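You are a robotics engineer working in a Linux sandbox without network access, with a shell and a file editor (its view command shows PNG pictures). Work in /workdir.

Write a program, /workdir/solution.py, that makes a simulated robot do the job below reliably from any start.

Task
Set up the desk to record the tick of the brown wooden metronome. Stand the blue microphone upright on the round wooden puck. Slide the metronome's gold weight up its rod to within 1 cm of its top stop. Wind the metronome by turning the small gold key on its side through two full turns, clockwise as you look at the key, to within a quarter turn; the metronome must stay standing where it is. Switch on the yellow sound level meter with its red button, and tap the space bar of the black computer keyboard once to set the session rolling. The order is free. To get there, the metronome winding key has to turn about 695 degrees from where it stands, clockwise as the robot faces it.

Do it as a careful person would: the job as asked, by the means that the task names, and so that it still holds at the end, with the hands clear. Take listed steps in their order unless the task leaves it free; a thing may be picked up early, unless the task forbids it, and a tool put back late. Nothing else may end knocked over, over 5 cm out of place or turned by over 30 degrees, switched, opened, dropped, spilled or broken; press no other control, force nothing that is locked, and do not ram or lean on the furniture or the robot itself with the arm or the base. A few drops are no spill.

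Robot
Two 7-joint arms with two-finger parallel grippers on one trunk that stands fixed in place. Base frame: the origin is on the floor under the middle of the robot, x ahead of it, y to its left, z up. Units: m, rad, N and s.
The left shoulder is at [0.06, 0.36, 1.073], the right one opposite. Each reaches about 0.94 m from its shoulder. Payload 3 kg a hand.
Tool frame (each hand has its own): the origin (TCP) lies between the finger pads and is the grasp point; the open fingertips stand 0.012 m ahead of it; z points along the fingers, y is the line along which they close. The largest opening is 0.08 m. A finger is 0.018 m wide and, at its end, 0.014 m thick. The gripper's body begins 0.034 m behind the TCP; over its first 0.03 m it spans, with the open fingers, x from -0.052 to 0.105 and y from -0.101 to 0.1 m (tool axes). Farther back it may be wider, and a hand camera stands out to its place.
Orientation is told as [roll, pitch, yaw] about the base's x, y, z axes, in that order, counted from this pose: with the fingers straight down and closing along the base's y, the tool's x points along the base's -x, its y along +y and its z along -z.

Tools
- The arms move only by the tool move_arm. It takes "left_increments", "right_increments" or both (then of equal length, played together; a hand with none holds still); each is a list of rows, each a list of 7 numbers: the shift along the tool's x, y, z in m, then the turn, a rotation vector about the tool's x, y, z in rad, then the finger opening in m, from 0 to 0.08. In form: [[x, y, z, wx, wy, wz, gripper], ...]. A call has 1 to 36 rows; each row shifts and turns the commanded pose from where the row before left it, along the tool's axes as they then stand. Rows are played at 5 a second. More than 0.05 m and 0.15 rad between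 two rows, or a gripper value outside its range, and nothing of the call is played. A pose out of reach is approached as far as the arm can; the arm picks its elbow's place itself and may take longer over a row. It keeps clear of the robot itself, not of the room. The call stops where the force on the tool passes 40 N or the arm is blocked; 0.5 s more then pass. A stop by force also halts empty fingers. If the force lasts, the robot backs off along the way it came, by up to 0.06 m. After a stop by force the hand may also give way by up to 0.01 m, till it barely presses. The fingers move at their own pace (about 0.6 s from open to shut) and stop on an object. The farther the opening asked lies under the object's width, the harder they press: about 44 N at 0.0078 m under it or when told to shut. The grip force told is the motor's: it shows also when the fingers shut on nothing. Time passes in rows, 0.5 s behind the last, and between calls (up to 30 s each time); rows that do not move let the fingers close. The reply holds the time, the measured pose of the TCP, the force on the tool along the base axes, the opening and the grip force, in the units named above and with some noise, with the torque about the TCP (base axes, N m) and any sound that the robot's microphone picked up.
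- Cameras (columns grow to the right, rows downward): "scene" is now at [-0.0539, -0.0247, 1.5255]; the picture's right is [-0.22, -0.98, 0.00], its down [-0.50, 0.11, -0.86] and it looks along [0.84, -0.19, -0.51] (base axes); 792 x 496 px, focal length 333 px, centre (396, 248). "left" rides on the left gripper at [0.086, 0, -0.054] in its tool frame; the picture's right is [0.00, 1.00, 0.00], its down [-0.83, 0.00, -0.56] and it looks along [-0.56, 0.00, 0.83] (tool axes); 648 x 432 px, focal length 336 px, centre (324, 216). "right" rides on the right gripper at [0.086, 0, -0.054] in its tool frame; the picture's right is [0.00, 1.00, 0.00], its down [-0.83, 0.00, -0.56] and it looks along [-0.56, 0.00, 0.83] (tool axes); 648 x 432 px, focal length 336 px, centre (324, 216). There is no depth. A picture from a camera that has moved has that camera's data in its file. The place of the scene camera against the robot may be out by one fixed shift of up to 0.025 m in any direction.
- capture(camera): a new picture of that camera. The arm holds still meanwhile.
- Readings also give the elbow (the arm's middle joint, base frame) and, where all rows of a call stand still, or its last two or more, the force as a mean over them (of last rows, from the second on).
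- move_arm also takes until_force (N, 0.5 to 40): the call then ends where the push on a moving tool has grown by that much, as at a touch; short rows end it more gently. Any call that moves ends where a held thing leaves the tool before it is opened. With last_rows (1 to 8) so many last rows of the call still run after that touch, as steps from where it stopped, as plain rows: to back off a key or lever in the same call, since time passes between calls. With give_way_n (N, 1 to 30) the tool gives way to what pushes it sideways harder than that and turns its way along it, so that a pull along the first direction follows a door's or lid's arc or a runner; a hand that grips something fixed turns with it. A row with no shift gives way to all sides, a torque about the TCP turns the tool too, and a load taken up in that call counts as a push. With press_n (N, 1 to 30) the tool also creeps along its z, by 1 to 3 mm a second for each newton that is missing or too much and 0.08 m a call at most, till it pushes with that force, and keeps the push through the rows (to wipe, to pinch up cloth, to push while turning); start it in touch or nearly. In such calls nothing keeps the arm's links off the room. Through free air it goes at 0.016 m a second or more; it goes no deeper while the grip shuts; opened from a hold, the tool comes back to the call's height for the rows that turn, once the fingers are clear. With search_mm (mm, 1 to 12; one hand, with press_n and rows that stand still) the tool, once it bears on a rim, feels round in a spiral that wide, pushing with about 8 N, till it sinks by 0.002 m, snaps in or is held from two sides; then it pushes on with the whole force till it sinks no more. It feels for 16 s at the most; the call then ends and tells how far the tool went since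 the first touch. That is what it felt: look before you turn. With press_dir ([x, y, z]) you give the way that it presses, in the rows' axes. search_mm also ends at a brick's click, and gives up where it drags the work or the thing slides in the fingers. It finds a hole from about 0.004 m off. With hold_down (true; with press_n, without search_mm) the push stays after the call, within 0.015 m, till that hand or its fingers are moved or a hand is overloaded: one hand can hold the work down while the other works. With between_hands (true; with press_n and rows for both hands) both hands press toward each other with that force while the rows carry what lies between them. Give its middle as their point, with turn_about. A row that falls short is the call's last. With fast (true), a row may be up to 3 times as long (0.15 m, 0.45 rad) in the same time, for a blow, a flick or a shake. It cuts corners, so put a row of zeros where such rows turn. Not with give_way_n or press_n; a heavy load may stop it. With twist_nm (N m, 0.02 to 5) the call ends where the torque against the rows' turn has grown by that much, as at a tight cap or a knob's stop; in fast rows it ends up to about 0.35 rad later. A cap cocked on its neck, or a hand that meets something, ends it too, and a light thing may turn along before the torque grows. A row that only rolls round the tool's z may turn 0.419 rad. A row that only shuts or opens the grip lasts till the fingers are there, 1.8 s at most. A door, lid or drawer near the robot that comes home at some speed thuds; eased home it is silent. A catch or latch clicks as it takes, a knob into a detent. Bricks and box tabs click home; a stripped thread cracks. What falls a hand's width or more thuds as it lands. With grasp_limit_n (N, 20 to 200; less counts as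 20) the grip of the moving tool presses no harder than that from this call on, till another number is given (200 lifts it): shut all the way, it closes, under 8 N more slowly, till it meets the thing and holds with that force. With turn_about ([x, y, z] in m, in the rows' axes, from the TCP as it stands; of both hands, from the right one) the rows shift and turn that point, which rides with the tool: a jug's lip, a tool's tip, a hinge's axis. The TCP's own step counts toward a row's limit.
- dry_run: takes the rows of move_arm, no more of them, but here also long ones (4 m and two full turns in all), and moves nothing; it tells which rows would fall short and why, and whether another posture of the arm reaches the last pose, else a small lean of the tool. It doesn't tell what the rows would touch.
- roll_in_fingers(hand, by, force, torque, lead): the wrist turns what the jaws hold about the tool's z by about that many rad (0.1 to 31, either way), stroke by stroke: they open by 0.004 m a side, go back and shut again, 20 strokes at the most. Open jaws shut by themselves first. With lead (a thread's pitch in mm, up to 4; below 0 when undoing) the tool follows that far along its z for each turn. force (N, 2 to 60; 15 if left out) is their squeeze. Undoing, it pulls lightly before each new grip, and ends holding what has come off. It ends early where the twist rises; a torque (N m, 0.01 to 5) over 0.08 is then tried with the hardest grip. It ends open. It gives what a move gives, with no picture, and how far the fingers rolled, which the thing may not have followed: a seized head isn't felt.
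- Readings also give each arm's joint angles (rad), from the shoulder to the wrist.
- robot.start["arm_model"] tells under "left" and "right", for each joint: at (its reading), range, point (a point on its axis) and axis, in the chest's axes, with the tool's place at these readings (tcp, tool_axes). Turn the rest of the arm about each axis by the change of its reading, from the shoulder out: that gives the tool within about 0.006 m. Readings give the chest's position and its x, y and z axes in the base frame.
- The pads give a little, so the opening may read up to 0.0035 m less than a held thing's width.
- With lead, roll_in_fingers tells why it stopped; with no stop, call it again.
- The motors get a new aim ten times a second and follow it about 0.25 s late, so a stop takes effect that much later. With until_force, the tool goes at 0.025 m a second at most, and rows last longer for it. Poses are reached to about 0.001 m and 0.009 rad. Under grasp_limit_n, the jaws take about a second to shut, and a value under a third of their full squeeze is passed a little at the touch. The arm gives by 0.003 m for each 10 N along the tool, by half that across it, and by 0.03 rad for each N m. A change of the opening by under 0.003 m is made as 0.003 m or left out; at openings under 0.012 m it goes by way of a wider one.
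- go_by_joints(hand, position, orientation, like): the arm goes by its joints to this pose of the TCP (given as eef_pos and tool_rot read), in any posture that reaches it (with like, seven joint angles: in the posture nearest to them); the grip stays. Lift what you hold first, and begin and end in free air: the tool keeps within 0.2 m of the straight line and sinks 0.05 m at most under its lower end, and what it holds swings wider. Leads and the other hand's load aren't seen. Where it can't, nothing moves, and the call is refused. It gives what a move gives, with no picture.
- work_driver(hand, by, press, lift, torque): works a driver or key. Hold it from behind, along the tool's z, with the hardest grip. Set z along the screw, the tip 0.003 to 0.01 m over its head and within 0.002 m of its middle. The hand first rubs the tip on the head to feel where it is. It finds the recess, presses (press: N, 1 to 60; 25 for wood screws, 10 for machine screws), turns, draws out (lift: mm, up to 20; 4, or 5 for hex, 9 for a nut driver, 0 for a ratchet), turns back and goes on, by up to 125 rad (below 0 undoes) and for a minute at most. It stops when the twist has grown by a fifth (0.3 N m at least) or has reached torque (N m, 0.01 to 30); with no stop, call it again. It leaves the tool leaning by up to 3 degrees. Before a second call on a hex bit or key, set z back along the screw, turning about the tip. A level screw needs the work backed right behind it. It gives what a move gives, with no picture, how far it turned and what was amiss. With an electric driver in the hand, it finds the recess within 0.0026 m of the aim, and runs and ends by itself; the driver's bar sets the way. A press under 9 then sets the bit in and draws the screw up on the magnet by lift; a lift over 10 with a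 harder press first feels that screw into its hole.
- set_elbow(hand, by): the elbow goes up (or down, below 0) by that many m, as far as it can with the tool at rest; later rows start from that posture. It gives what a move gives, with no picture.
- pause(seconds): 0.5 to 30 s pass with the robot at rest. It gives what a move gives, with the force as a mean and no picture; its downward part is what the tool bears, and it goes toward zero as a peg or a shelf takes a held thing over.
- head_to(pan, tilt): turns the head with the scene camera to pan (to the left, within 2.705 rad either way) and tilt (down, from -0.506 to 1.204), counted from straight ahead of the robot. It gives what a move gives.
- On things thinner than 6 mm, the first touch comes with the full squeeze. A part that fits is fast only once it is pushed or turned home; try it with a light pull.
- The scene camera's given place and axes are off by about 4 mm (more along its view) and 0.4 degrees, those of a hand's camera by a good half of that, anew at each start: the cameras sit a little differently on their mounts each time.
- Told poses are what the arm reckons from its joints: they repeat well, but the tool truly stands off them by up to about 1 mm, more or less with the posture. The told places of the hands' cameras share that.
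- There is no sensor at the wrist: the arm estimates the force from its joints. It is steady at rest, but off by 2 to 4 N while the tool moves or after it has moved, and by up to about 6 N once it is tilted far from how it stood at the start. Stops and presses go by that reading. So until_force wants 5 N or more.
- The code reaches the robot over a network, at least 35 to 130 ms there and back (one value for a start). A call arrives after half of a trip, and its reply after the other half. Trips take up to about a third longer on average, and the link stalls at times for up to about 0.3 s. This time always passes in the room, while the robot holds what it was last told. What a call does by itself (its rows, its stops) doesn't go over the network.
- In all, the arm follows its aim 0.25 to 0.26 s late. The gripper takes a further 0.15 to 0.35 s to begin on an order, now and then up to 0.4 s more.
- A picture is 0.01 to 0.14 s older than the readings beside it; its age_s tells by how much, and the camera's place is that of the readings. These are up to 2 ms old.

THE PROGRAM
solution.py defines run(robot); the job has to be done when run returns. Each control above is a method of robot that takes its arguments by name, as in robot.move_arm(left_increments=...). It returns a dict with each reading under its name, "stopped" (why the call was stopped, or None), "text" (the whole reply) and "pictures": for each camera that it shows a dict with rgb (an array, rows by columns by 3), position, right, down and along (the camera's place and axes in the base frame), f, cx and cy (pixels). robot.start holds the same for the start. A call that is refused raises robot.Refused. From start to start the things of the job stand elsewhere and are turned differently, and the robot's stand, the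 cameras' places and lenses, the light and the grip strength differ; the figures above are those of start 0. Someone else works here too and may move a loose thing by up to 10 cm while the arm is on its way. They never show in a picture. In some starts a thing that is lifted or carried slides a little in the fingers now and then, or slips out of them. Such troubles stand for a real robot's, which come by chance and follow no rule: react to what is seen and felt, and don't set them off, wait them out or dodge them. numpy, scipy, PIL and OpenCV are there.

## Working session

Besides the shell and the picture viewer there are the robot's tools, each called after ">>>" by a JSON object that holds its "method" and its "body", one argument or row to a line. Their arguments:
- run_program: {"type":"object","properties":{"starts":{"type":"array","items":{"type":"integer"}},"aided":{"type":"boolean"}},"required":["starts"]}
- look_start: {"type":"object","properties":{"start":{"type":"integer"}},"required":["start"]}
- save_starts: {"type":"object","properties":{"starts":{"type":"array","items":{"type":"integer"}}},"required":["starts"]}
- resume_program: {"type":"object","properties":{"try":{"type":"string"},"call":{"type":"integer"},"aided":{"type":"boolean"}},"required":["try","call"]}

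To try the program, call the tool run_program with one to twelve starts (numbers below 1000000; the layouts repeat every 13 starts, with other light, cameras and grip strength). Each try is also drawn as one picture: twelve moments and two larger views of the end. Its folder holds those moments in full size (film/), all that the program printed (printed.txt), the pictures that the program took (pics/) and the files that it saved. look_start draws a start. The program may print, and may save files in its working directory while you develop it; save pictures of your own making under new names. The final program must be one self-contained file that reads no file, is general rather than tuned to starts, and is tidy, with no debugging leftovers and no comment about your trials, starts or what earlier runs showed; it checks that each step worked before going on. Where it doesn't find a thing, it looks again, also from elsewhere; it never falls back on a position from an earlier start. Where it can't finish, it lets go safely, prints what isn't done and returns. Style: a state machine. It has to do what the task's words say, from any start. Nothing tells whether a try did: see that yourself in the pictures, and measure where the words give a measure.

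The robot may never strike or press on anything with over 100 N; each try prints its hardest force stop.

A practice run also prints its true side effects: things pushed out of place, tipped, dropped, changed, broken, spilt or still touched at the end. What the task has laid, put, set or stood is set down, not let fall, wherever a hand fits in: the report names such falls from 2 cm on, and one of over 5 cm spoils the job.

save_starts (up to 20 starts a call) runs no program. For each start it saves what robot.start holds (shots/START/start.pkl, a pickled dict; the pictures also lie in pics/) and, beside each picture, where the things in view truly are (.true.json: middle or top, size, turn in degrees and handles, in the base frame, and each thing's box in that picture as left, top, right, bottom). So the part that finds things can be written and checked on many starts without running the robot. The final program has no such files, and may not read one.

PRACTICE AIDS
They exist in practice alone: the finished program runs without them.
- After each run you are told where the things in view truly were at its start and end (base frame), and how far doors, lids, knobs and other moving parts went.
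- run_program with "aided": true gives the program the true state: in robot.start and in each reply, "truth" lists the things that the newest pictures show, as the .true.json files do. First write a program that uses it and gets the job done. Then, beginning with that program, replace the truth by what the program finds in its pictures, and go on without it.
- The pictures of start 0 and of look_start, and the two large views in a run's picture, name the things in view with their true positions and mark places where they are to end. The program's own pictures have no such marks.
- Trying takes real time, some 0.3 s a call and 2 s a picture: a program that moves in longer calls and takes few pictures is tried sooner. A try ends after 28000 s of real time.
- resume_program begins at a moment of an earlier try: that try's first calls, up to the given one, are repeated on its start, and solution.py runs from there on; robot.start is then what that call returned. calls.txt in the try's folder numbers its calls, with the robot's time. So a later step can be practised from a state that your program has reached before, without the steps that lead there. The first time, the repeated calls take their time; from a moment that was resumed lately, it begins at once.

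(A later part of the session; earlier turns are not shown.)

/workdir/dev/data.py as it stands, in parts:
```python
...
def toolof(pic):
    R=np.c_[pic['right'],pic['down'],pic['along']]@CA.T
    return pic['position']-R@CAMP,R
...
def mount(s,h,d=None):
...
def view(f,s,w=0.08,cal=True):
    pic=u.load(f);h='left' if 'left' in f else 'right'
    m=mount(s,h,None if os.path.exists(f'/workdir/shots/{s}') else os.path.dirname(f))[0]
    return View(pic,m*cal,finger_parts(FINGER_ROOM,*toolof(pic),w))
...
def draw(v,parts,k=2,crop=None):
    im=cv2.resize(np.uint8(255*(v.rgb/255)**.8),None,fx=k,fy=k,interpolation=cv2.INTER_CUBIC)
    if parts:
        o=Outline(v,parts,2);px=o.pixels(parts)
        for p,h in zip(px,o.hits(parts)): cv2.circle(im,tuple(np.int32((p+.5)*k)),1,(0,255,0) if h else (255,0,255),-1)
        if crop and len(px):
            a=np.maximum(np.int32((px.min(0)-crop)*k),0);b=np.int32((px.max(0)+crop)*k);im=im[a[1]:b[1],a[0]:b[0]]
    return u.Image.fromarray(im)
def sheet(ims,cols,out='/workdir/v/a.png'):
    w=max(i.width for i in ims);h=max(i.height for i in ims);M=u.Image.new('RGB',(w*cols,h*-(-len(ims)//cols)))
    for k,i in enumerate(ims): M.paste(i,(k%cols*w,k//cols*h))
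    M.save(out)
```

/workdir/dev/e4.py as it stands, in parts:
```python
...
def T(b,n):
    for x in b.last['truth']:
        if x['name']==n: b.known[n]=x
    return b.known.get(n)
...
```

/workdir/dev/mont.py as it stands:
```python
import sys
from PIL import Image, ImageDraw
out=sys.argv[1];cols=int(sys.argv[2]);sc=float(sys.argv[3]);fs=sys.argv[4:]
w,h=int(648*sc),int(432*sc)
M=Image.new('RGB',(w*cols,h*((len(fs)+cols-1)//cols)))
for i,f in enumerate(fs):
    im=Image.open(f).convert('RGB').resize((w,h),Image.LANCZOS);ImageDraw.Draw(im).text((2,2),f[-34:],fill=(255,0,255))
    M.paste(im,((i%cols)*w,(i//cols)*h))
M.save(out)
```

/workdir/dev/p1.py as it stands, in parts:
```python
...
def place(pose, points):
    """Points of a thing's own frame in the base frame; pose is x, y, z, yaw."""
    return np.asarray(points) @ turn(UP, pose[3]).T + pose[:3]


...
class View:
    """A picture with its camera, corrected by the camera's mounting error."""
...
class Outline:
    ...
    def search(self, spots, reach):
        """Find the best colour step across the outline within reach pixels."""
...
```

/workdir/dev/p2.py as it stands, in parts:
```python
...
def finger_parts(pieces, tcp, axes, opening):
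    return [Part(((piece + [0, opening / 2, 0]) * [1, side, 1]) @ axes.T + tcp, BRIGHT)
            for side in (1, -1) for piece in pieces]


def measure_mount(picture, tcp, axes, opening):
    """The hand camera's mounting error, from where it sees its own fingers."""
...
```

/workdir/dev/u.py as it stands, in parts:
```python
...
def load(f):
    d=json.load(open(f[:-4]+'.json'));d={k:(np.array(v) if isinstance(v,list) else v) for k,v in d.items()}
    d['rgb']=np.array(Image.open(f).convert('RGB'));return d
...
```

View /workdir/start0/pics/000_scene.png

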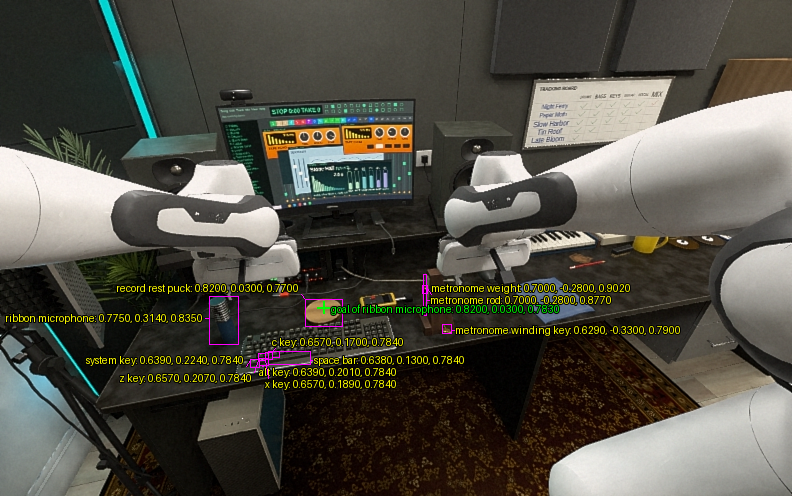

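```bash
cd /workdir; ls runs/003_start0/pics/*.png runs/004_start0/pics/*.png runs/005_start1/pics/*.png runs/006_start2/pics/*.png| sed 's#.*runs/##' | tr '\n' ' '; cat shots/0/pics/000_scene.true.json | head -c 3500
```

```text
003_start0/pics/000_left.png 003_start0/pics/000_right.png 003_start0/pics/000_scene.png 003_start0/pics/002_left.png 003_start0/pics/004_left.png 003_start0/pics/008_left.png 003_start0/pics/013_right.png 003_start0/pics/016_right.png 003_start0/pics/018_right.png 003_start0/pics/020_right.png 003_start0/pics/021_scene.png 003_start0/pics/027_right.png 003_start0/pics/030_right.png 003_start0/pics/032_right.png 003_start0/pics/033_scene.png 003_start0/pics/035_left.png 004_start0/pics/000_left.png 004_start0/pics/000_right.png 004_start0/pics/000_scene.png 004_start0/pics/006_right.png 004_start0/pics/010_right.png 004_start0/pics/016_right.png 004_start0/pics/019_right.png 004_start0/pics/026_right.png 004_start0/pics/030_right.png 004_start0/pics/037_right.png 004_start0/pics/042_right.png 004_start0/pics/046_right.png 004_start0/pics/053_right.png 004_start0/pics/058_right.png 004_start0/pics/061_right.png 004_start0/pics/069_right.png 004_start0/pics/073_right.png 004_start0/pics/077_right.png 004_start0/pics/085_right.png 004_start0/pics/090_right.png 005_start1/pics/000_left.png 005_start1/pics/000_right.png 005_start1/pics/000_scene.png 005_start1/pics/006_right.png 005_start1/pics/008_right.png 005_start1/pics/012_right.png 005_start1/pics/019_left.png 005_start1/pics/021_left.png 005_start1/pics/023_left.png 005_start1/pics/028_left.png 005_start1/pics/031_left.png 005_start1/pics/032_scene.png 005_start1/pics/038_left.png 005_start1/pics/040_left.png 005_start1/pics/043_left.png 005_start1/pics/045_left.png 005_start1/pics/050_scene.png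 006_start2/pics/000_left.png 006_start2/pics/000_right.png 006_start2/pics/000_scene.png 006_start2/pics/002_right.png 006_start2/pics/004_left.png 006_start2/pics/010_left.png 006_start2/pics/012_left.png 006_start2/pics/014_left.png 006_start2/pics/019_left.png 006_start2/pics/022_left.png 006_start2/pics/024_left.png 006_start2/pics/026_left.png 006_start2/pics/030_left.png 006_start2/pics/033_left.png 006_start2/pics/036_left.png {"time_s": 0.0, "things": [{"name": "ribbon microphone", "centre": [0.775, 0.314, 0.835], "size": [0.042, 0.042, 0.151], "yaw": 64.0, "tilt": 0, "foot_top_z": [0.76, 0.911], "box": [209, 296, 238, 344]}, {"name": "record rest puck", "centre": [0.82, 0.03, 0.77], "size": [0.12, 0.12, 0.02], "yaw": -90.0, "tilt": 0, "foot_top_z": [0.76, 0.78], "box": [305, 299, 342, 326]}, {"name": "metronome weight", "centre": [0.7, -0.28, 0.902], "handles": [[0.7, -0.278, 0.901]], "moves": "slides", "axis": [0.0, 0.0, 1.0], "now": 0.04, "shut_open": [0.0, 0.075], "box": [422, 285, 427, 293]}, {"name": "metronome winding key", "centre": [0.629, -0.33, 0.79], "handles": [[0.624, -0.33, 0.79]], "moves": "turns", "axis": [1.0, 0.0, 0.0], "pivot": [0.64, -0.33, 0.79], "now": 25.0, "shut_open": [0.0, 360.0], "box": [442, 324, 451, 333]}, {"name": "level meter power button", "centre": [0.832, -0.14, 0.791], "handles": [[0.832, -0.14, 0.794]], "moves": "slides", "axis": [0.0, 0.0, -1.0], "now": -0.0, "shut_open": [0.0, 0.003]}, {"name": "space bar", "centre": [0.638, 0.13, 0.784], "handles": [[0.638, 0.13, 0.79]], "moves": "slides", "axis": [0.0, 0.0, -1.0], "now": -0.0, "shut_open": [0.0, 0.004], "box": [268, 351, 310, 364]}, {"name": "metronome rod", "centre": [0.7, -0.28, 0.877], "handles": [[0.7, -0.28, 0.948]], "moves": "turns", "axis": [0.0, -1.0, 0.0], "pivot":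 [0.7, -0.28, 0.802], "now": 0.0, "shut_open": [0.0, 22.0], "box": [423, 274, 426, 315]}, {"name": "alt key", "centre": [0.639, 0.201, 0.784], "handles": [[0.639, 0.201, 0.79]], "moves": "slides", "axis": [0.0, 0.0, -1.0], "now": -0.0, "shut_open": [0.0, 0.004], "box": [259, 358, 268, 365]}, {"name": "v key", "centre": [0.657, 0.151, 0.784], "handles": [[0.657, 0.151, 0.79]], "moves": "slides", "axis": [0.0, 0.0, -1.0], "now": -0.0, "shut_open": [0.0, 0.004]}, {"name": "c key", "centre": [0.657, 0.17, 0.784], "handles": [[0.657, 0.17, 0.79]], "moves": "slides", "axis": [0.0, 0.0, -1.0], "now": -0.0, "shut_open": [0.0, 0.004], "box": [272, 351, 279, 357]}, {"name": "b key", "centre": [0.656, 0.133, 0.784], "handles": [[0.656, 0.133, 0.79]], "moves": "slides", "axis": [0.0, 0.0, -1.0], "now": -0.0, "shut_open": [0.0, 0.004]}, {"name": "x key", "centre": [0.657, 0.189, 0.784], "handles": [[0.657, 0.189, 0.79]], "moves": "slides", "axis": [0.0, 0.0, -1.0], "now": -0.0, "shut_open": [0.0, 0.004], "box": [265, 352, 272, 359]}, {"name": "n key", "centre": [0.656, 0.114, 0.784], "handles": [[0.656, 0.114, 0.79]], "moves": "slides", "axis": [0.0, 0.0, -1.0], "now": -0.0, "shut_open": [0.0, 0.004]}, {"name": "system key", "centre": [0.639, 0.224, 0.784], "handles": [[0.639, 0.224, 0.79]], "moves": "slides", "axis": [0.0, 0.0, -1.0], "now": -0.0, "shut_open": [0.0, 0.004], "box": [250, 359, 259, 367]}, {"name": "z key", "centre": [0.657, 0.207, 0.784], "handles": [[0.657, 0.207, 0.79]], "moves": "slides", "axis": [0.0, 0.0, -1.0], "now": -0.0, "shut_open": [0.0, 0.004], "box": [258, 353, 265, 360]}, {"name": "m key", "centre": [0.656, 0.095, 0.784], "handles": [[0.656, 0.095, 0.79]], "moves": "slides", "axis": [0.0, 0.0, -1.0], "now": -0.0, "shut_open": [0.0, 0.004]}]}
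```

```bash
cd /workdir; P=runs/003_start0/pics; python3 dev/mont.py v/a.png 3 0.9 $P/002_left.png $P/004_left.png $P/008_left.png $P/013_right.png $P/016_right.png $P/018_right.png $P/020_right.png $P/027_right.png $P/030_right.png $P/032_right.png $P/035_left.png $P/000_right.png; P=runs/004_start0/pics; python3 dev/mont.py v/b.png 3 0.8 $P/006_right.png $P/010_right.png $P/016_right.png $P/019_right.png $P/026_right.png $P/030_right.png $P/037_right.png $P/042_right.png $P/090_right.png
```

```text
(no output)
```

View /workdir/v/a.png

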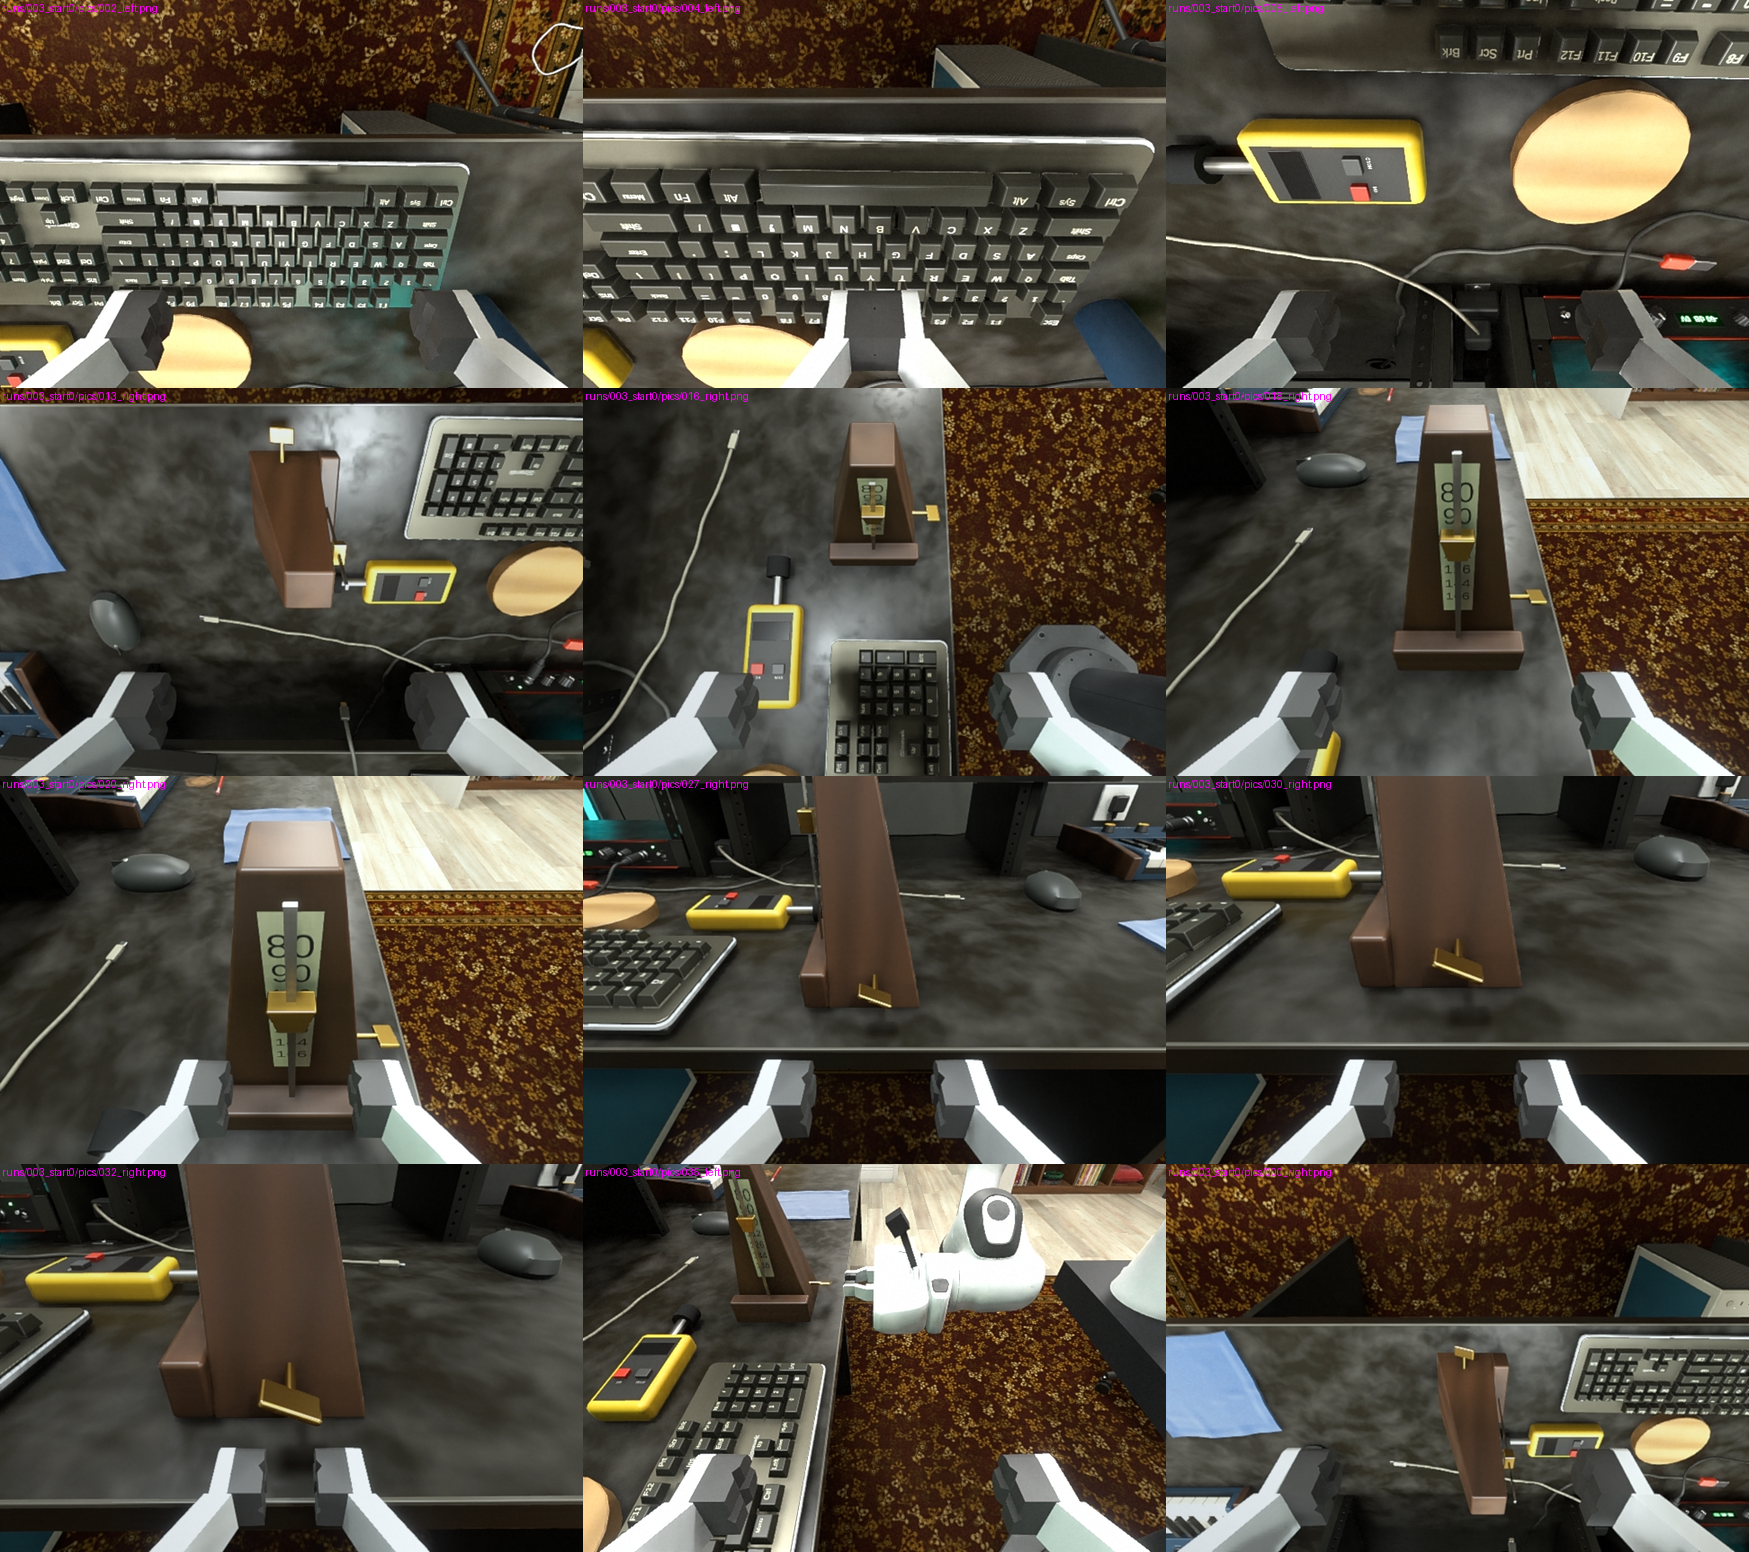

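View /workdir/v/b.png

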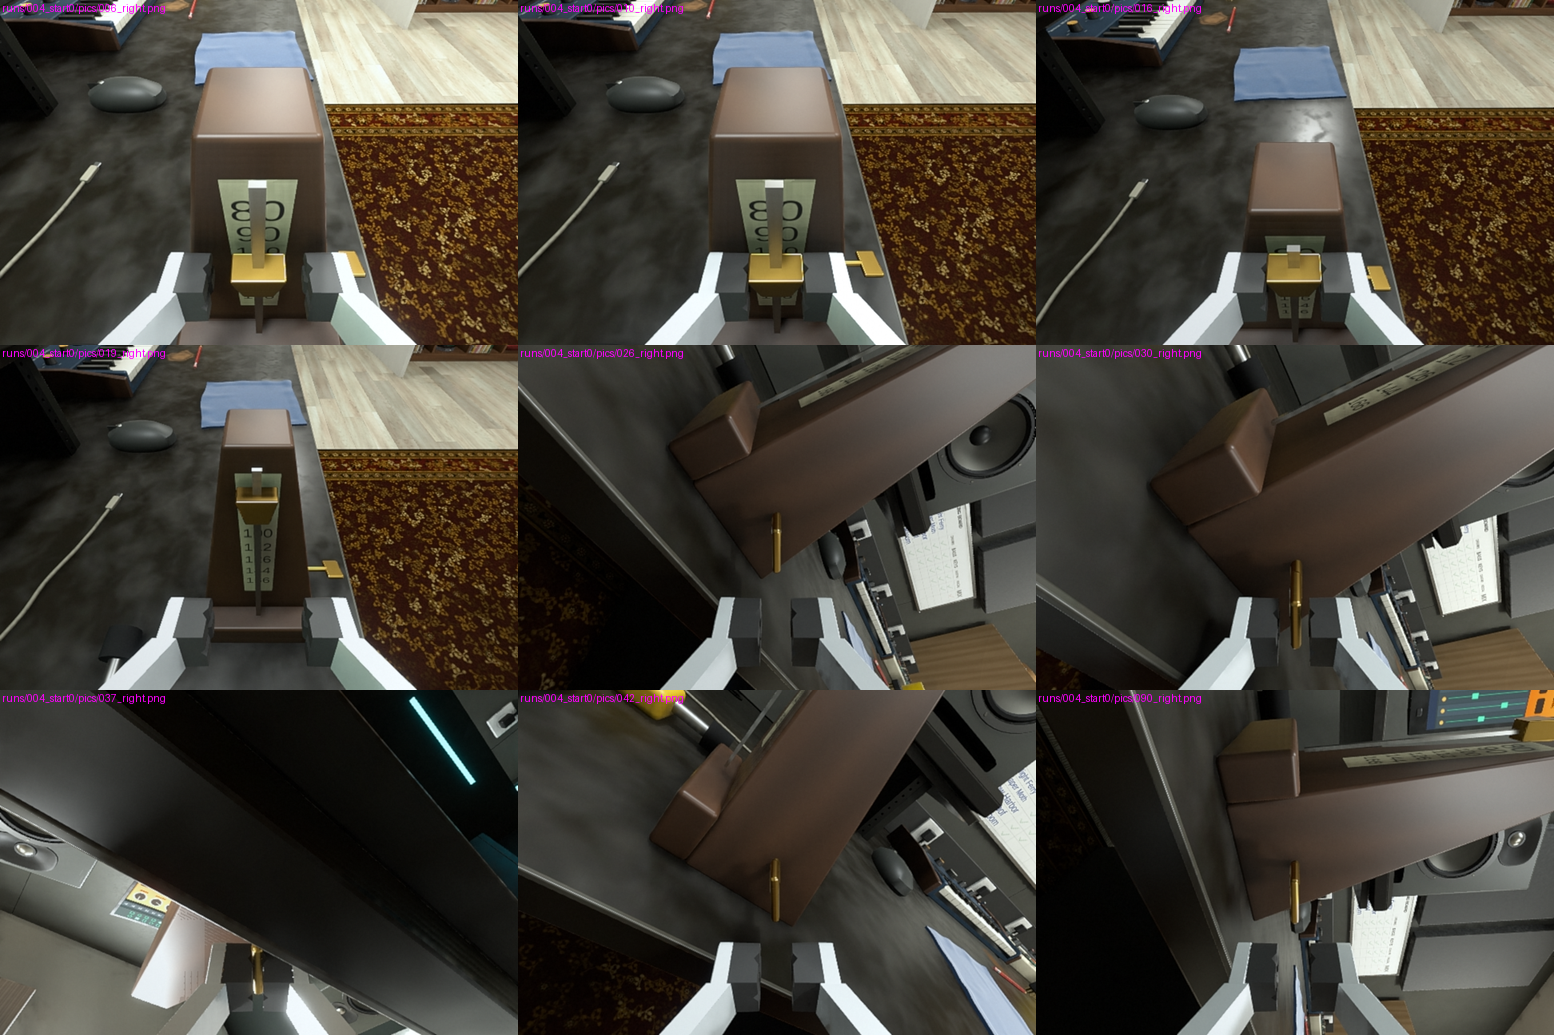

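```bash
cd /workdir
grep -c heard runs/004_start0/printed.txt; grep -o "heard[^]]*" runs/004_start0/printed.txt | sort | uniq -c; grep -E "^roll" runs/004_start0/printed.txt | cut -c1-200 | head -6
cat > dev/t3.py <<'E'
from data import *
BROWN=(0.9,-0.4,-0.5);GOLD=(0.3,0.4,-0.45)
M=np.array([0.70,-0.33,0.76,0])
F=[('003_start0','013',.08),('003_start0','016',.08),('003_start0','018',.08),('003_start0','020',.036),('003_start0','027',.036),('003_start0','030',.025),('003_start0','032',.012),('004_start0','006',.034),('004_start0','026',.011),('004_start0','042',.012),('004_start0','000',.08)]
V=[view(f'/workdir/runs/{r}/pics/{n}_right.png',0,w) for r,n,w in F]
print(mount(0,'right'))
names='fx fy0 fy1 tx ty0 ty1 h lx ly lz cx cz0 cz1'.split()
g=[.055,-.04,.04,.0155,.008,.04,.2,.055,.06,.035,.0113,.063,.184]
def shape(d,pose=M,r=0.0):
    fx,fy0,fy1,tx,ty0,ty1,h,lx,ly,lz,cx,cz0,cz1=d
    body=np.vstack([box((-fx,fx),(fy0,fy1),(0,)),box((-tx,tx),(ty0,ty1),(h,))])
    lip=box((-lx,lx),(.038,ly),(0,lz))
    card=box((-cx,cx),(.0402,.0405),(cz0,cz1))
    return [Part(place(pose,body),BROWN),Part(place(pose,lip),BROWN),Part(place(pose,card),BRIGHT)]
d,s=fit(V,shape,g,[.003]*len(g),(6,4,2.5,2));print(dict(zip(names,d.round(4))),s)
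for v,f in zip(V,F):
    p,s=fit([v],lambda p:shape(d,p),M,[.005,.005,.002,.03]);print(f,((p-M)*[1e3,1e3,1e3,57.3]).round(1),round(s,2))
sheet([draw(v,shape(d),1) for v in V[:9]],3)
E
cd dev; time python3 t3.py
```

```text
0
roll t 41.1 right [0.6151, -0.3296, 0.7899] [-1.548, 1.518, 1.597] F [0.8, -1.9, 2.3] T [-0.32, -0.03, 0.43] w 0.0036 22.5 q [-1.215, 1.314, 0.88, 2.382, 2.555, 1.272, -0.827] STOP None []
roll t 43.4 right [0.6153, -0.3299, 0.7899] [-1.562, 0.321, 1.572] F [2.1, -0.8, -0.9] T [-0.31, 0.17, 0.45] w 0.0036 22.3 q [-1.353, 1.494, 0.934, 2.361, 2.48, 1.15, 0.218] STOP None []
roll t 45.6 right [0.6154, -0.3297, 0.7898] [-1.564, -0.866, 1.571] F [4.1, 0.9, -0.9] T [-0.33, 0.0, 0.23] w 0.0036 22.3 q [-1.356, 1.497, 0.934, 2.358, 2.471, 1.141, 1.407] STOP None []
roll t 59.2 right [0.6151, -0.3299, 0.7905] [-1.581, 1.22, 1.562] F [0.6, -1.2, -3.3] T [-0.36, -0.28, 0.33] w 0.0036 22.1 q [-1.19, 1.285, 0.867, 2.388, 2.567, 1.299, -0.504] STOP None []
roll t 61.4 right [0.6154, -0.3302, 0.7903] [-1.574, 0.18, 1.572] F [2.3, -0.5, -0.2] T [-0.24, 0.15, 0.47] w 0.0036 22.3 q [-1.358, 1.504, 0.932, 2.358, 2.459, 1.148, 0.36] STOP None []
roll t 63.6 right [0.6152, -0.3303, 0.7899] [-1.581, -0.869, 1.579] F [1.8, 0.2, -2.1] T [-0.25, -0.12, 0.35] w 0.0036 21.9 q [-1.349, 1.494, 0.927, 2.36, 2.459, 1.161, 1.419] STOP None []
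(array([ 0.0016, -0.001 ,  0.0017, -0.0006, -0.    , -0.0002]), 0.8619246861924686)
{'fx': np.float64(0.0524), 'fy0': np.float64(-0.0425), 'fy1': np.float64(0.0352), 'tx': np.float64(0.0173), 'ty0': np.float64(0.0034), 'ty1': np.float64(0.0402), 'h': np.float64(0.1976), 'lx': np.float64(0.0524), 'ly': np.float64(0.0593), 'lz': np.float64(0.0333), 'cx': np.float64(0.013), 'cz0': np.float64(0.0667), 'cz1': np.float64(0.1848)} 0.4412094064949608
('003_start0', '013', 0.08) [-2.4  3.2  1.2 -0.1] 0.85
('003_start0', '016', 0.08) [-0.5 -0.8 -0.6 -0.5] 0.61
('003_start0', '018', 0.08) [-0.7 -0.2  0.2 -0.3] 0.45
('003_start0', '020', 0.036) [-0.2  0.2  0.4 -0.2] 0.41
('003_start0', '027', 0.036) [-1.  -1.2  0.1 -0.5] 0.85
('003_start0', '030', 0.025) [-1.2 -0.5 -0.3 -0.4] 0.78
('003_start0', '032', 0.012) [-0.2  0.3 -0.4  0.4] 0.79
('004_start0', '006', 0.034) [-0.1 -0.1 -0.1 -0.1] 0.35
('004_start0', '026', 0.011) [ 1.4 -0.6 -0.6  2.2] 0.55
('004_start0', '042', 0.012) [ 0.5 -1.6 -1.3 -2.2] 0.56
('004_start0', '000', 0.08) [-2.9  3.1  0.7  0.1] 0.75
real	0m3.906s
user	0m4.139s
sys	0m0.300s
```

View /workdir/v/a.png

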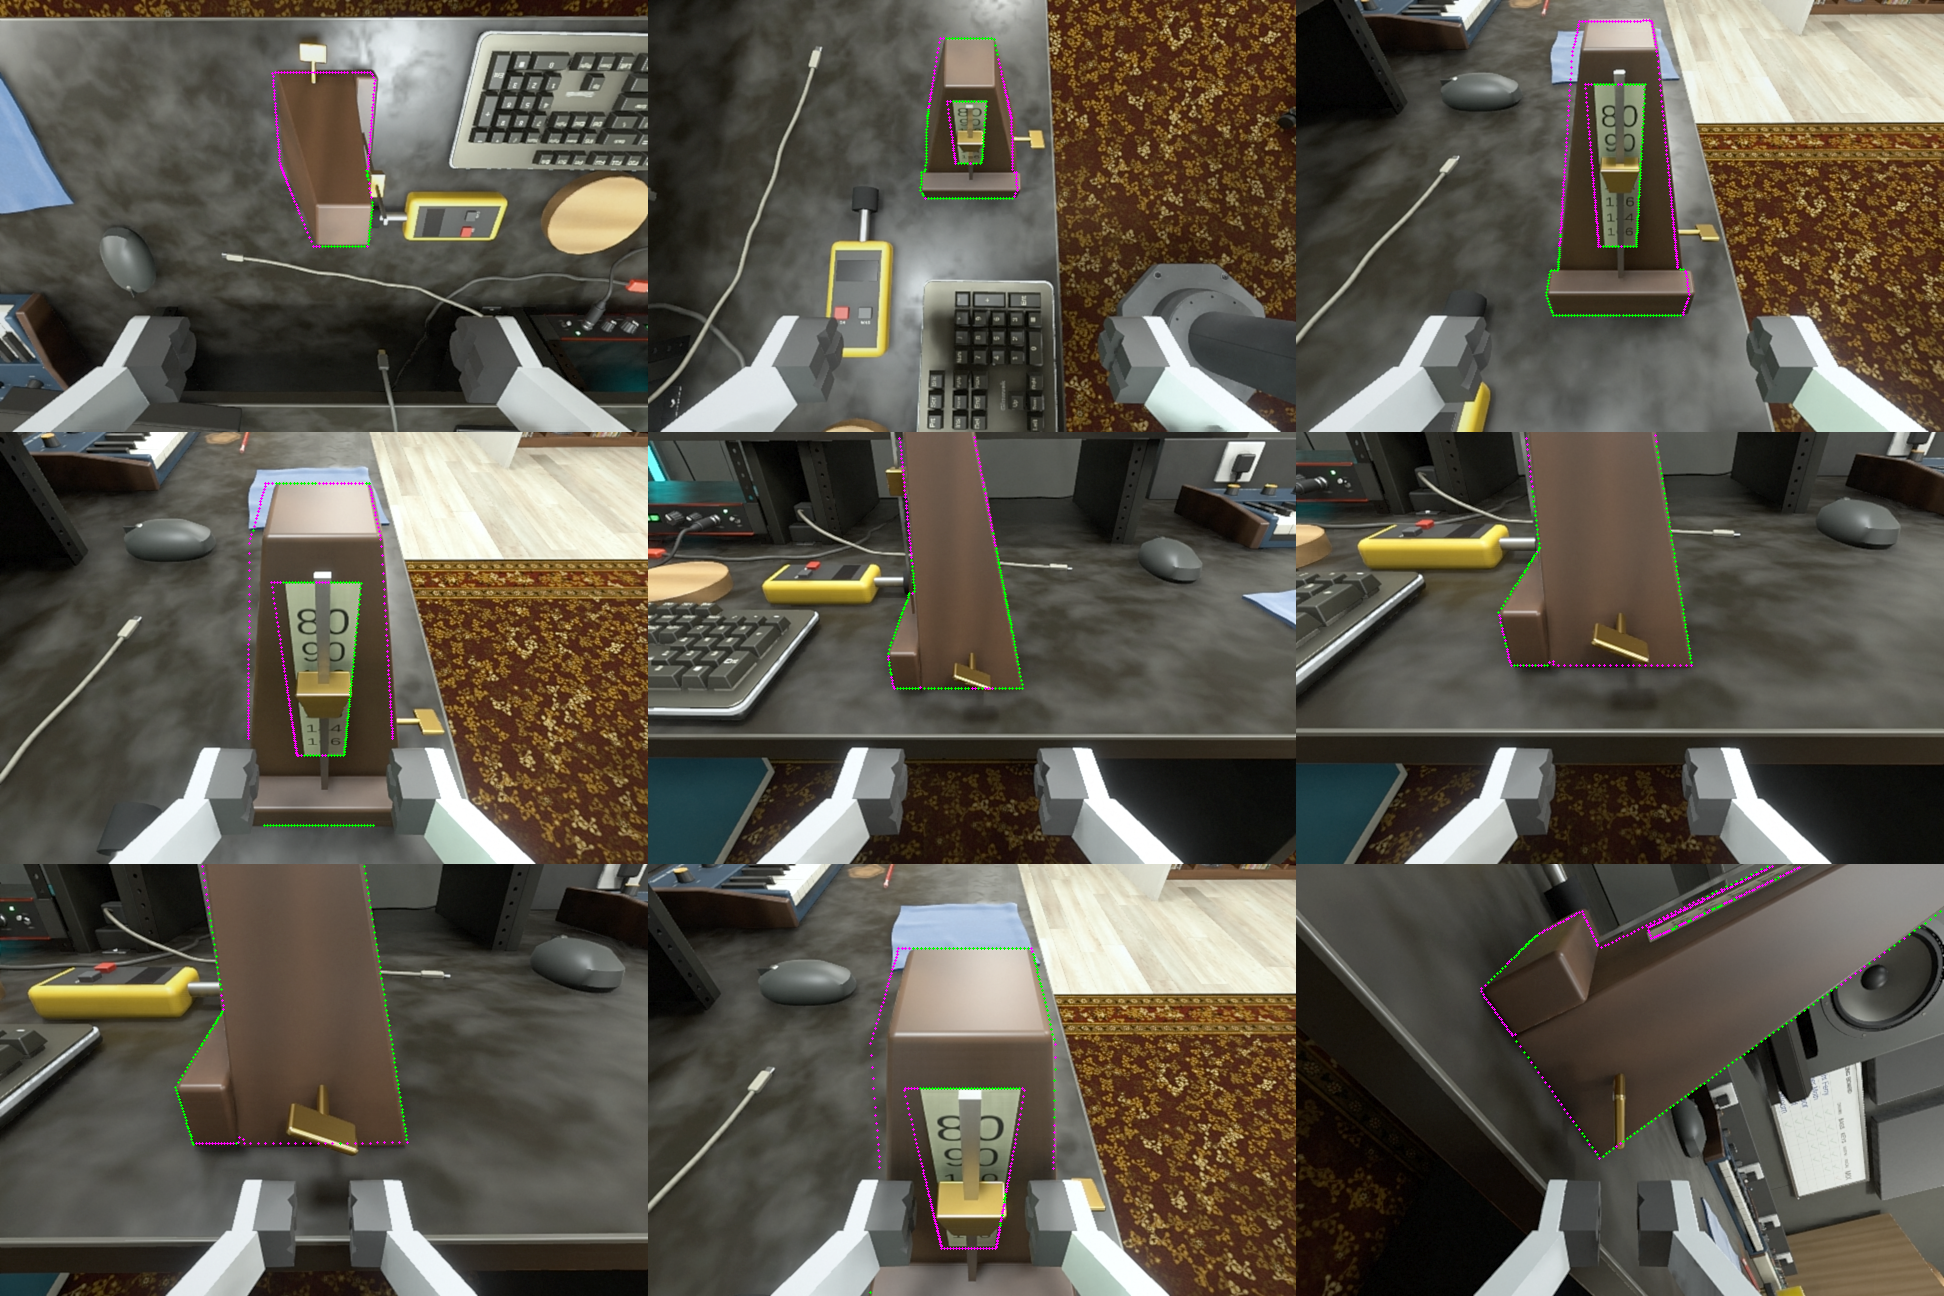

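```bash
cd /workdir/dev; cat > t4.py <<'E'
from data import *
F=[('003_start0','000',.0799),('003_start0','013',.0799),('003_start0','016',.0799),('003_start0','018',.0799),('004_start0','006',.034),('004_start0','019',.034),('004_start0','026',.011),('004_start0','042',.012),('004_start0','010',.019)]
ims=[]
for r,n,w in F:
    pic=u.load(f'/workdir/runs/{r}/pics/{n}_right.png');t,R=toolof(pic)
    m,s=measure_mount(pic,t,R,w);print(r,n,w,(m*1000).round(2),round(s,2))
    ims.append(draw(View(pic,m),finger_parts(FINGER_FACES,t,R,w),2).crop((0,600,1296,864)))
st=pickle.load(open(f'/workdir/shots/0/start.pkl','rb'));pic=st['pictures']['right'];print(toolof(pic)[0],st['right_eef_pos'])
for s in range(8):
  st=pickle.load(open(f'/workdir/shots/{s}/start.pkl','rb'))
  for h in ('left','right'):
    R=Rotation.from_euler('xyz',st[h+'_tool_rot']).as_matrix()@DOWN;pic=st['pictures'][h]
    print(s,h,(R.T@(pic['position']-st[h+'_eef_pos'])*1000).round(1),Rotation.from_matrix(R.T@toolof(pic)[1]).as_rotvec().round(4),(mount(s,h)[0]*1000).round(1))
sheet(ims[:2]+ims[4:7],1)
E
python3 t4.py
```

```text
003_start0 000 0.0799 [ 0.34 -1.22  1.33 -0.65 -0.21 -0.6 ] 0.86
003_start0 013 0.0799 [ 0.33 -1.2   1.38 -0.98 -0.23 -0.59] 0.86
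003_start0 016 0.0799 [ 0.29 -1.19  1.33 -0.73 -0.15 -0.63] 0.86
003_start0 018 0.0799 [ 0.28 -1.19  1.3  -0.73 -0.09 -0.49] 0.85
004_start0 006 0.034 [ 0.37 -0.92  2.01 -0.88  0.06 -0.07] 0.86
004_start0 019 0.034 [ 0.38 -0.92  1.98 -0.82 -0.14 -0.4 ] 0.84
004_start0 026 0.011 [ 0.33 -0.59  2.97 -0.49 -0.08 -0.31] 0.82
004_start0 042 0.012 [ 0.34 -0.97  1.9  -0.69  0.02 -0.03] 0.81
004_start0 010 0.019 [ 0.41 -0.74  2.61 -0.7   0.02 -0.05] 0.82
[ 0.4894 -0.3397  1.0736] [0.4898, -0.3384, 1.0735]
0 left [ 85.6  -0.4 -53.5] [ 0.0006 -0.     -0.0001] [ 0.4 -1.6  4.4  0.7  0.4  1.2]
0 right [ 85.9  -1.4 -53.9] [-0.     -0.0004 -0.001 ] [ 1.6 -1.   1.7 -0.6 -0.  -0.2]
1 left [ 85.3   0.3 -53.5] [-0.0013  0.0028  0.0028] [-0.6 -1.  -3.6  0.1 -1.9 -4.3]
1 right [ 85.3   1.  -54. ] [-0.0004  0.0016  0.0016] [-2.6 -2.3 -0.   0.  -1.6 -3.7]
2 left [ 85.1  -0.2 -54.2] [-0.0005  0.0002  0.0003] [ 0.  -1.1  7.   0.3  1.4  3.7]
2 right [ 84.9   0.3 -54.2] [-0.0008 -0.0013  0.0002] [-0.2 -3.3  0.3  0.8  0.3  0.4]
3 left [ 85.6  -0.4 -53.6] [-0.0006 -0.     -0.0006] [-0.3  2.7 -1.1  0.5  0.2  0.8]
3 right [ 85.1  -0.9 -53.9] [ 0.0004  0.0011 -0.0021] [ 1.3 -0.7 -0.7 -0.2  0.5  0.8]
4 left [ 85.2   0.  -53.7] [-0.0021  0.0012  0.0002] [-2.5 -3.8 -0.9  0.1 -0.8 -1.3]
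4 right [ 85.    0.3 -54.3] [-0.0007  0.0023  0.0008] [ 0.5  1.7  5.7 -0.4 -0.3 -1.7]
5 left [ 85.2   0.3 -53.6] [-0.0007 -0.0001  0.0012] [-0.1  1.1  3.4 -0.3 -0.8 -1.5]
5 right [ 85.2   1.  -54. ] [-0.     -0.0007  0.0013] [-1.7 -1.5  3.3  0.7 -0.3 -0.9]
6 left [ 85.8   0.3 -53.6] [-0.0005 -0.0009  0.0011] [-1.1 -1.3  3.7  0.3 -1.5 -2.9]
6 right [ 86.4   0.9 -54.1] [-0.0007 -0.0003  0.0001] [-1.4 -0.1 -3.2  0.1  0.5  0.8]
7 left [ 85.7  -0.2 -53.8] [0.0003 0.0008 0.0001] [-1.2  0.5  3.4  0.1 -0.7 -0.7]
7 right [ 85.8  -1.2 -53.9] [-0.0002  0.0008 -0.0007] [-2.3  1.5 -2.4 -0.3  0.4  0.3]
```

View /workdir/v/a.png

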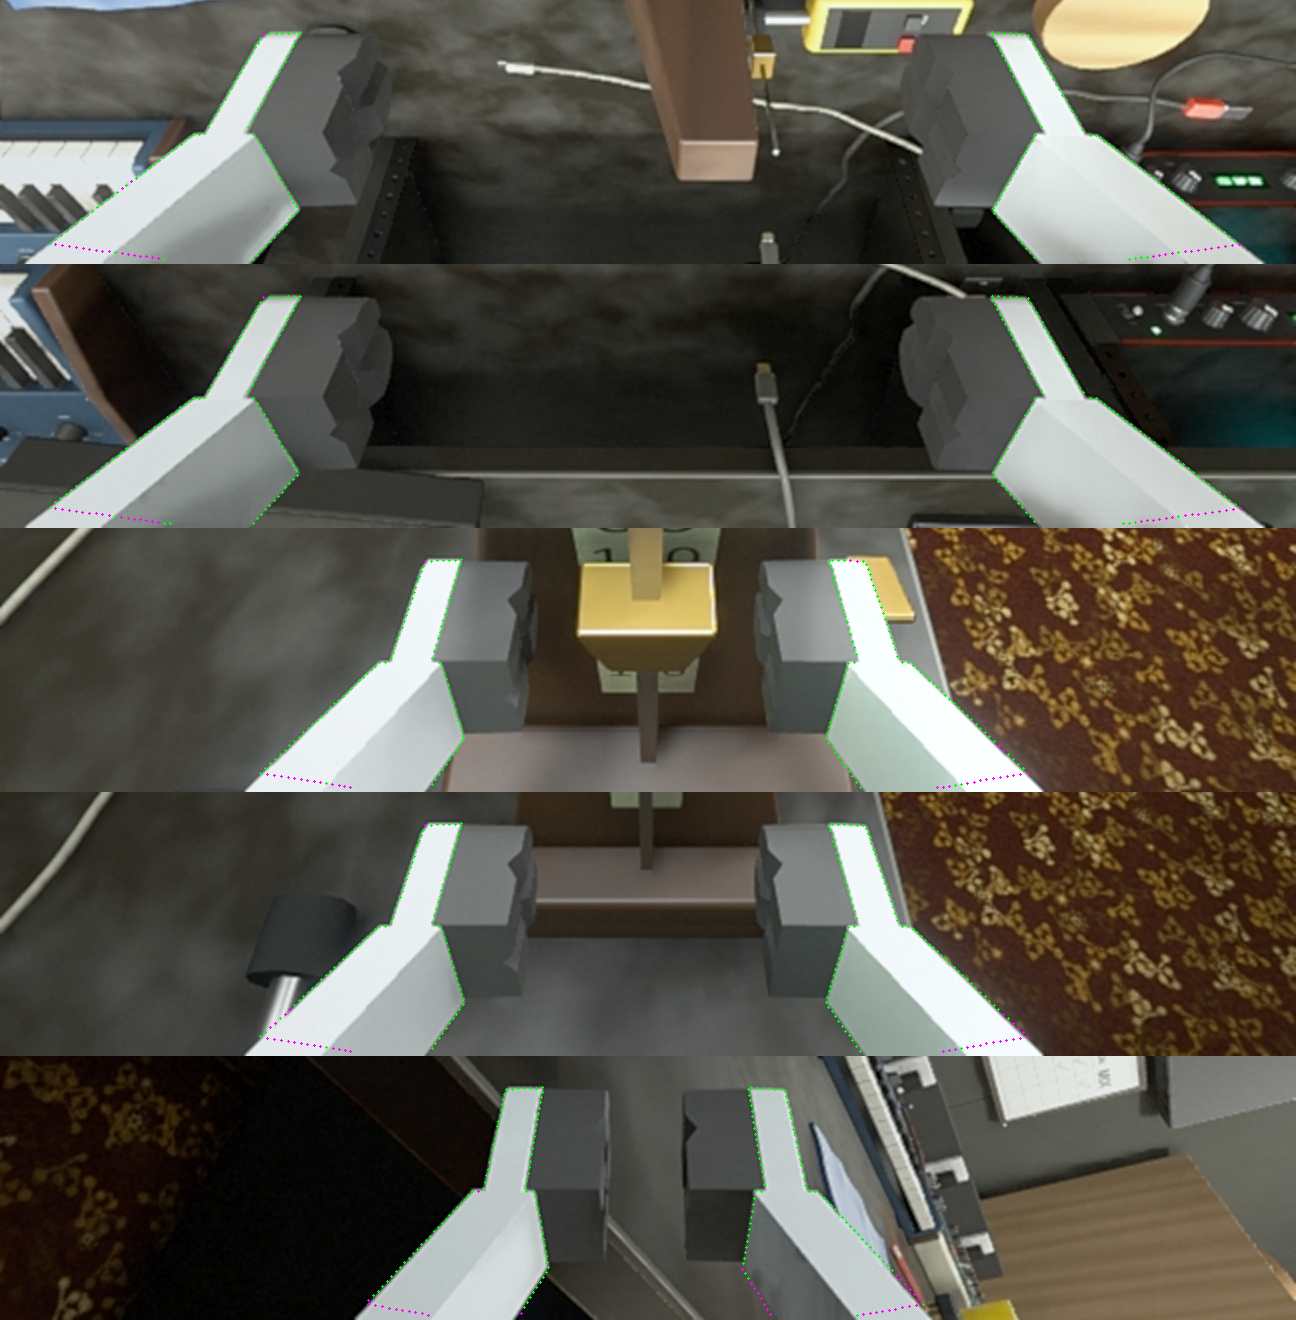

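```bash
cd /workdir/dev; head -12 ../runs/004_start0/calls.txt | cut -c1-150; cat > t5.py <<'E'
from data import *
import re
for run,h,log in (('004_start0','right','printed.txt'),('006_start3','left','log.txt'),('005_start1','right','printed.txt'),('005_start1','left','printed.txt')):
    L=[]
    for l in open(f'/workdir/runs/{run}/{log}'):
        m=re.search(h+r' (\[[^]]*\]) (\[[^]]*\]) F',l)
        if m: L.append((np.array(eval(m[1])),np.array(eval(m[2]))))
    print(run,h)
    for f in sorted(glob.glob(f'/workdir/runs/{run}/pics/*_{h}.png'))[1:12]:
        pic=u.load(f);t,R=toolof(pic)
        p,e=min(L,key=lambda a:np.linalg.norm(a[0]-t)+0.05*np.linalg.norm(Rotation.from_euler('xyz',a[1]).as_matrix()@DOWN-R));R2=Rotation.from_euler('xyz',e).as_matrix()@DOWN
        print(f[-13:],(R2.T@(pic['position']-p)*1000).round(1),(Rotation.from_matrix(R2.T@R).as_rotvec()*1000).round(1))
E
python3 t5.py
```

```text
1 2.0 s move_arm
2 5.2 s move_arm
3 7.0 s move_arm
4 8.9 s move_arm
5 9.0 s capture
6 10.8 s move_arm
7 12.0 s move_arm
8 12.1 s capture
9 13.6 s move_arm
10 15.0 s move_arm
11 16.4 s move_arm
12 17.8 s move_arm
004_start0 right
006_right.png [ 85.2   0.2 -53.2] [ 0.7  0.2 -0.5]
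010_right.png [ 85.2   0.3 -53.2] [ 0.9  0.3 -0.1]
016_right.png [ 85.1   0.4 -53.3] [ 0.1 -0.2 -0.2]
019_right.png [ 84.9   0.5 -53.5] [ 0.8  1.7 -0.7]
026_right.png [ 85.2  -0.1 -55. ] [0.6 0.  2.4]
030_right.png [ 84.7  -0.  -54.9] [ 0.3  0.  -0.1]
037_right.png [ 86.5  -0.6 -54.9] [-0.3  0.3 -0.5]
042_right.png [ 84.8   0.5 -55.3] [0.6 0.7 0.9]
046_right.png [ 84.6   0.1 -55.2] [ 0.7  0.1 -1.5]
053_right.png [ 86.6  -0.3 -55.2] [ 0.7 -0.1  0.4]
058_right.png [ 84.4   0.2 -55.6] [-2.4  7.8  3.5]
006_start3 left
/004_left.png [ 85.9  -0.3 -53.3] [-0.9 -0.3 -0.4]
/010_left.png [ 85.    0.6 -54.3] [0.4 0.9 0.2]
/012_left.png [ 84.7  -0.1 -53.3] [ 1.6  0.4 -0.7]
/014_left.png [ 85.1   0.2 -53.7] [ 1.  -0.4  0.1]
/019_left.png [ 84.7   0.4 -53.7] [ 0.5  0.2 -0.2]
/022_left.png [ 85.    0.3 -53.4] [ 0.7 -0.9 -0.6]
/024_left.png [ 85.2   0.2 -53.7] [ 0.7 -0.3 -0.9]
/027_left.png [ 85.2   0.4 -53.6] [ 1.3 -0.1 -0.4]
/030_left.png [ 85.   -0.1 -53.5] [ 0.1 -0.1 -0.8]
/034_left.png [ 85.6   0.6 -53.9] [ 0.6  1.1 -0.7]
/036_left.png [ 84.7   0.2 -53.4] [ 0.8 -1.1  0.2]
005_start1 right
006_right.png [ 85.   -0.4 -53. ] [ 1.  -3.1 -0.2]
008_right.png [ 85.5  -1.  -54. ] [-0.4 -0.2  1.5]
012_right.png [ 85.5  -1.4 -53.7] [ 1.3 -2.1  0.9]
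005_start1 left
/019_left.png [ 84.9  -0.5 -53.3] [-1.1 -1.6  2.4]
/021_left.png [ 85.1  -0.4 -53.4] [-0.8 -2.6  1.5]
/023_left.png [ 85.4   0.5 -53.7] [ 0.1 -1.2  1.7]
/028_left.png [ 84.9  -0.5 -53.6] [-1.7 -0.9  2. ]
/031_left.png [ 84.7  -0.6 -53.7] [-1.2 -0.9  1.8]
/038_left.png [ 85.   -1.2 -54. ] [-1.2 -0.2  1.1]
/040_left.png [ 85.6  -0.4 -53.8] [-0.7 -1.2  2.4]
/043_left.png [ 85.4  -0.4 -53.4] [-0.8 -0.9  1.2]
/045_left.png [ 85.2  -0.4 -53.7] [-0.9 -0.   1.7]
```

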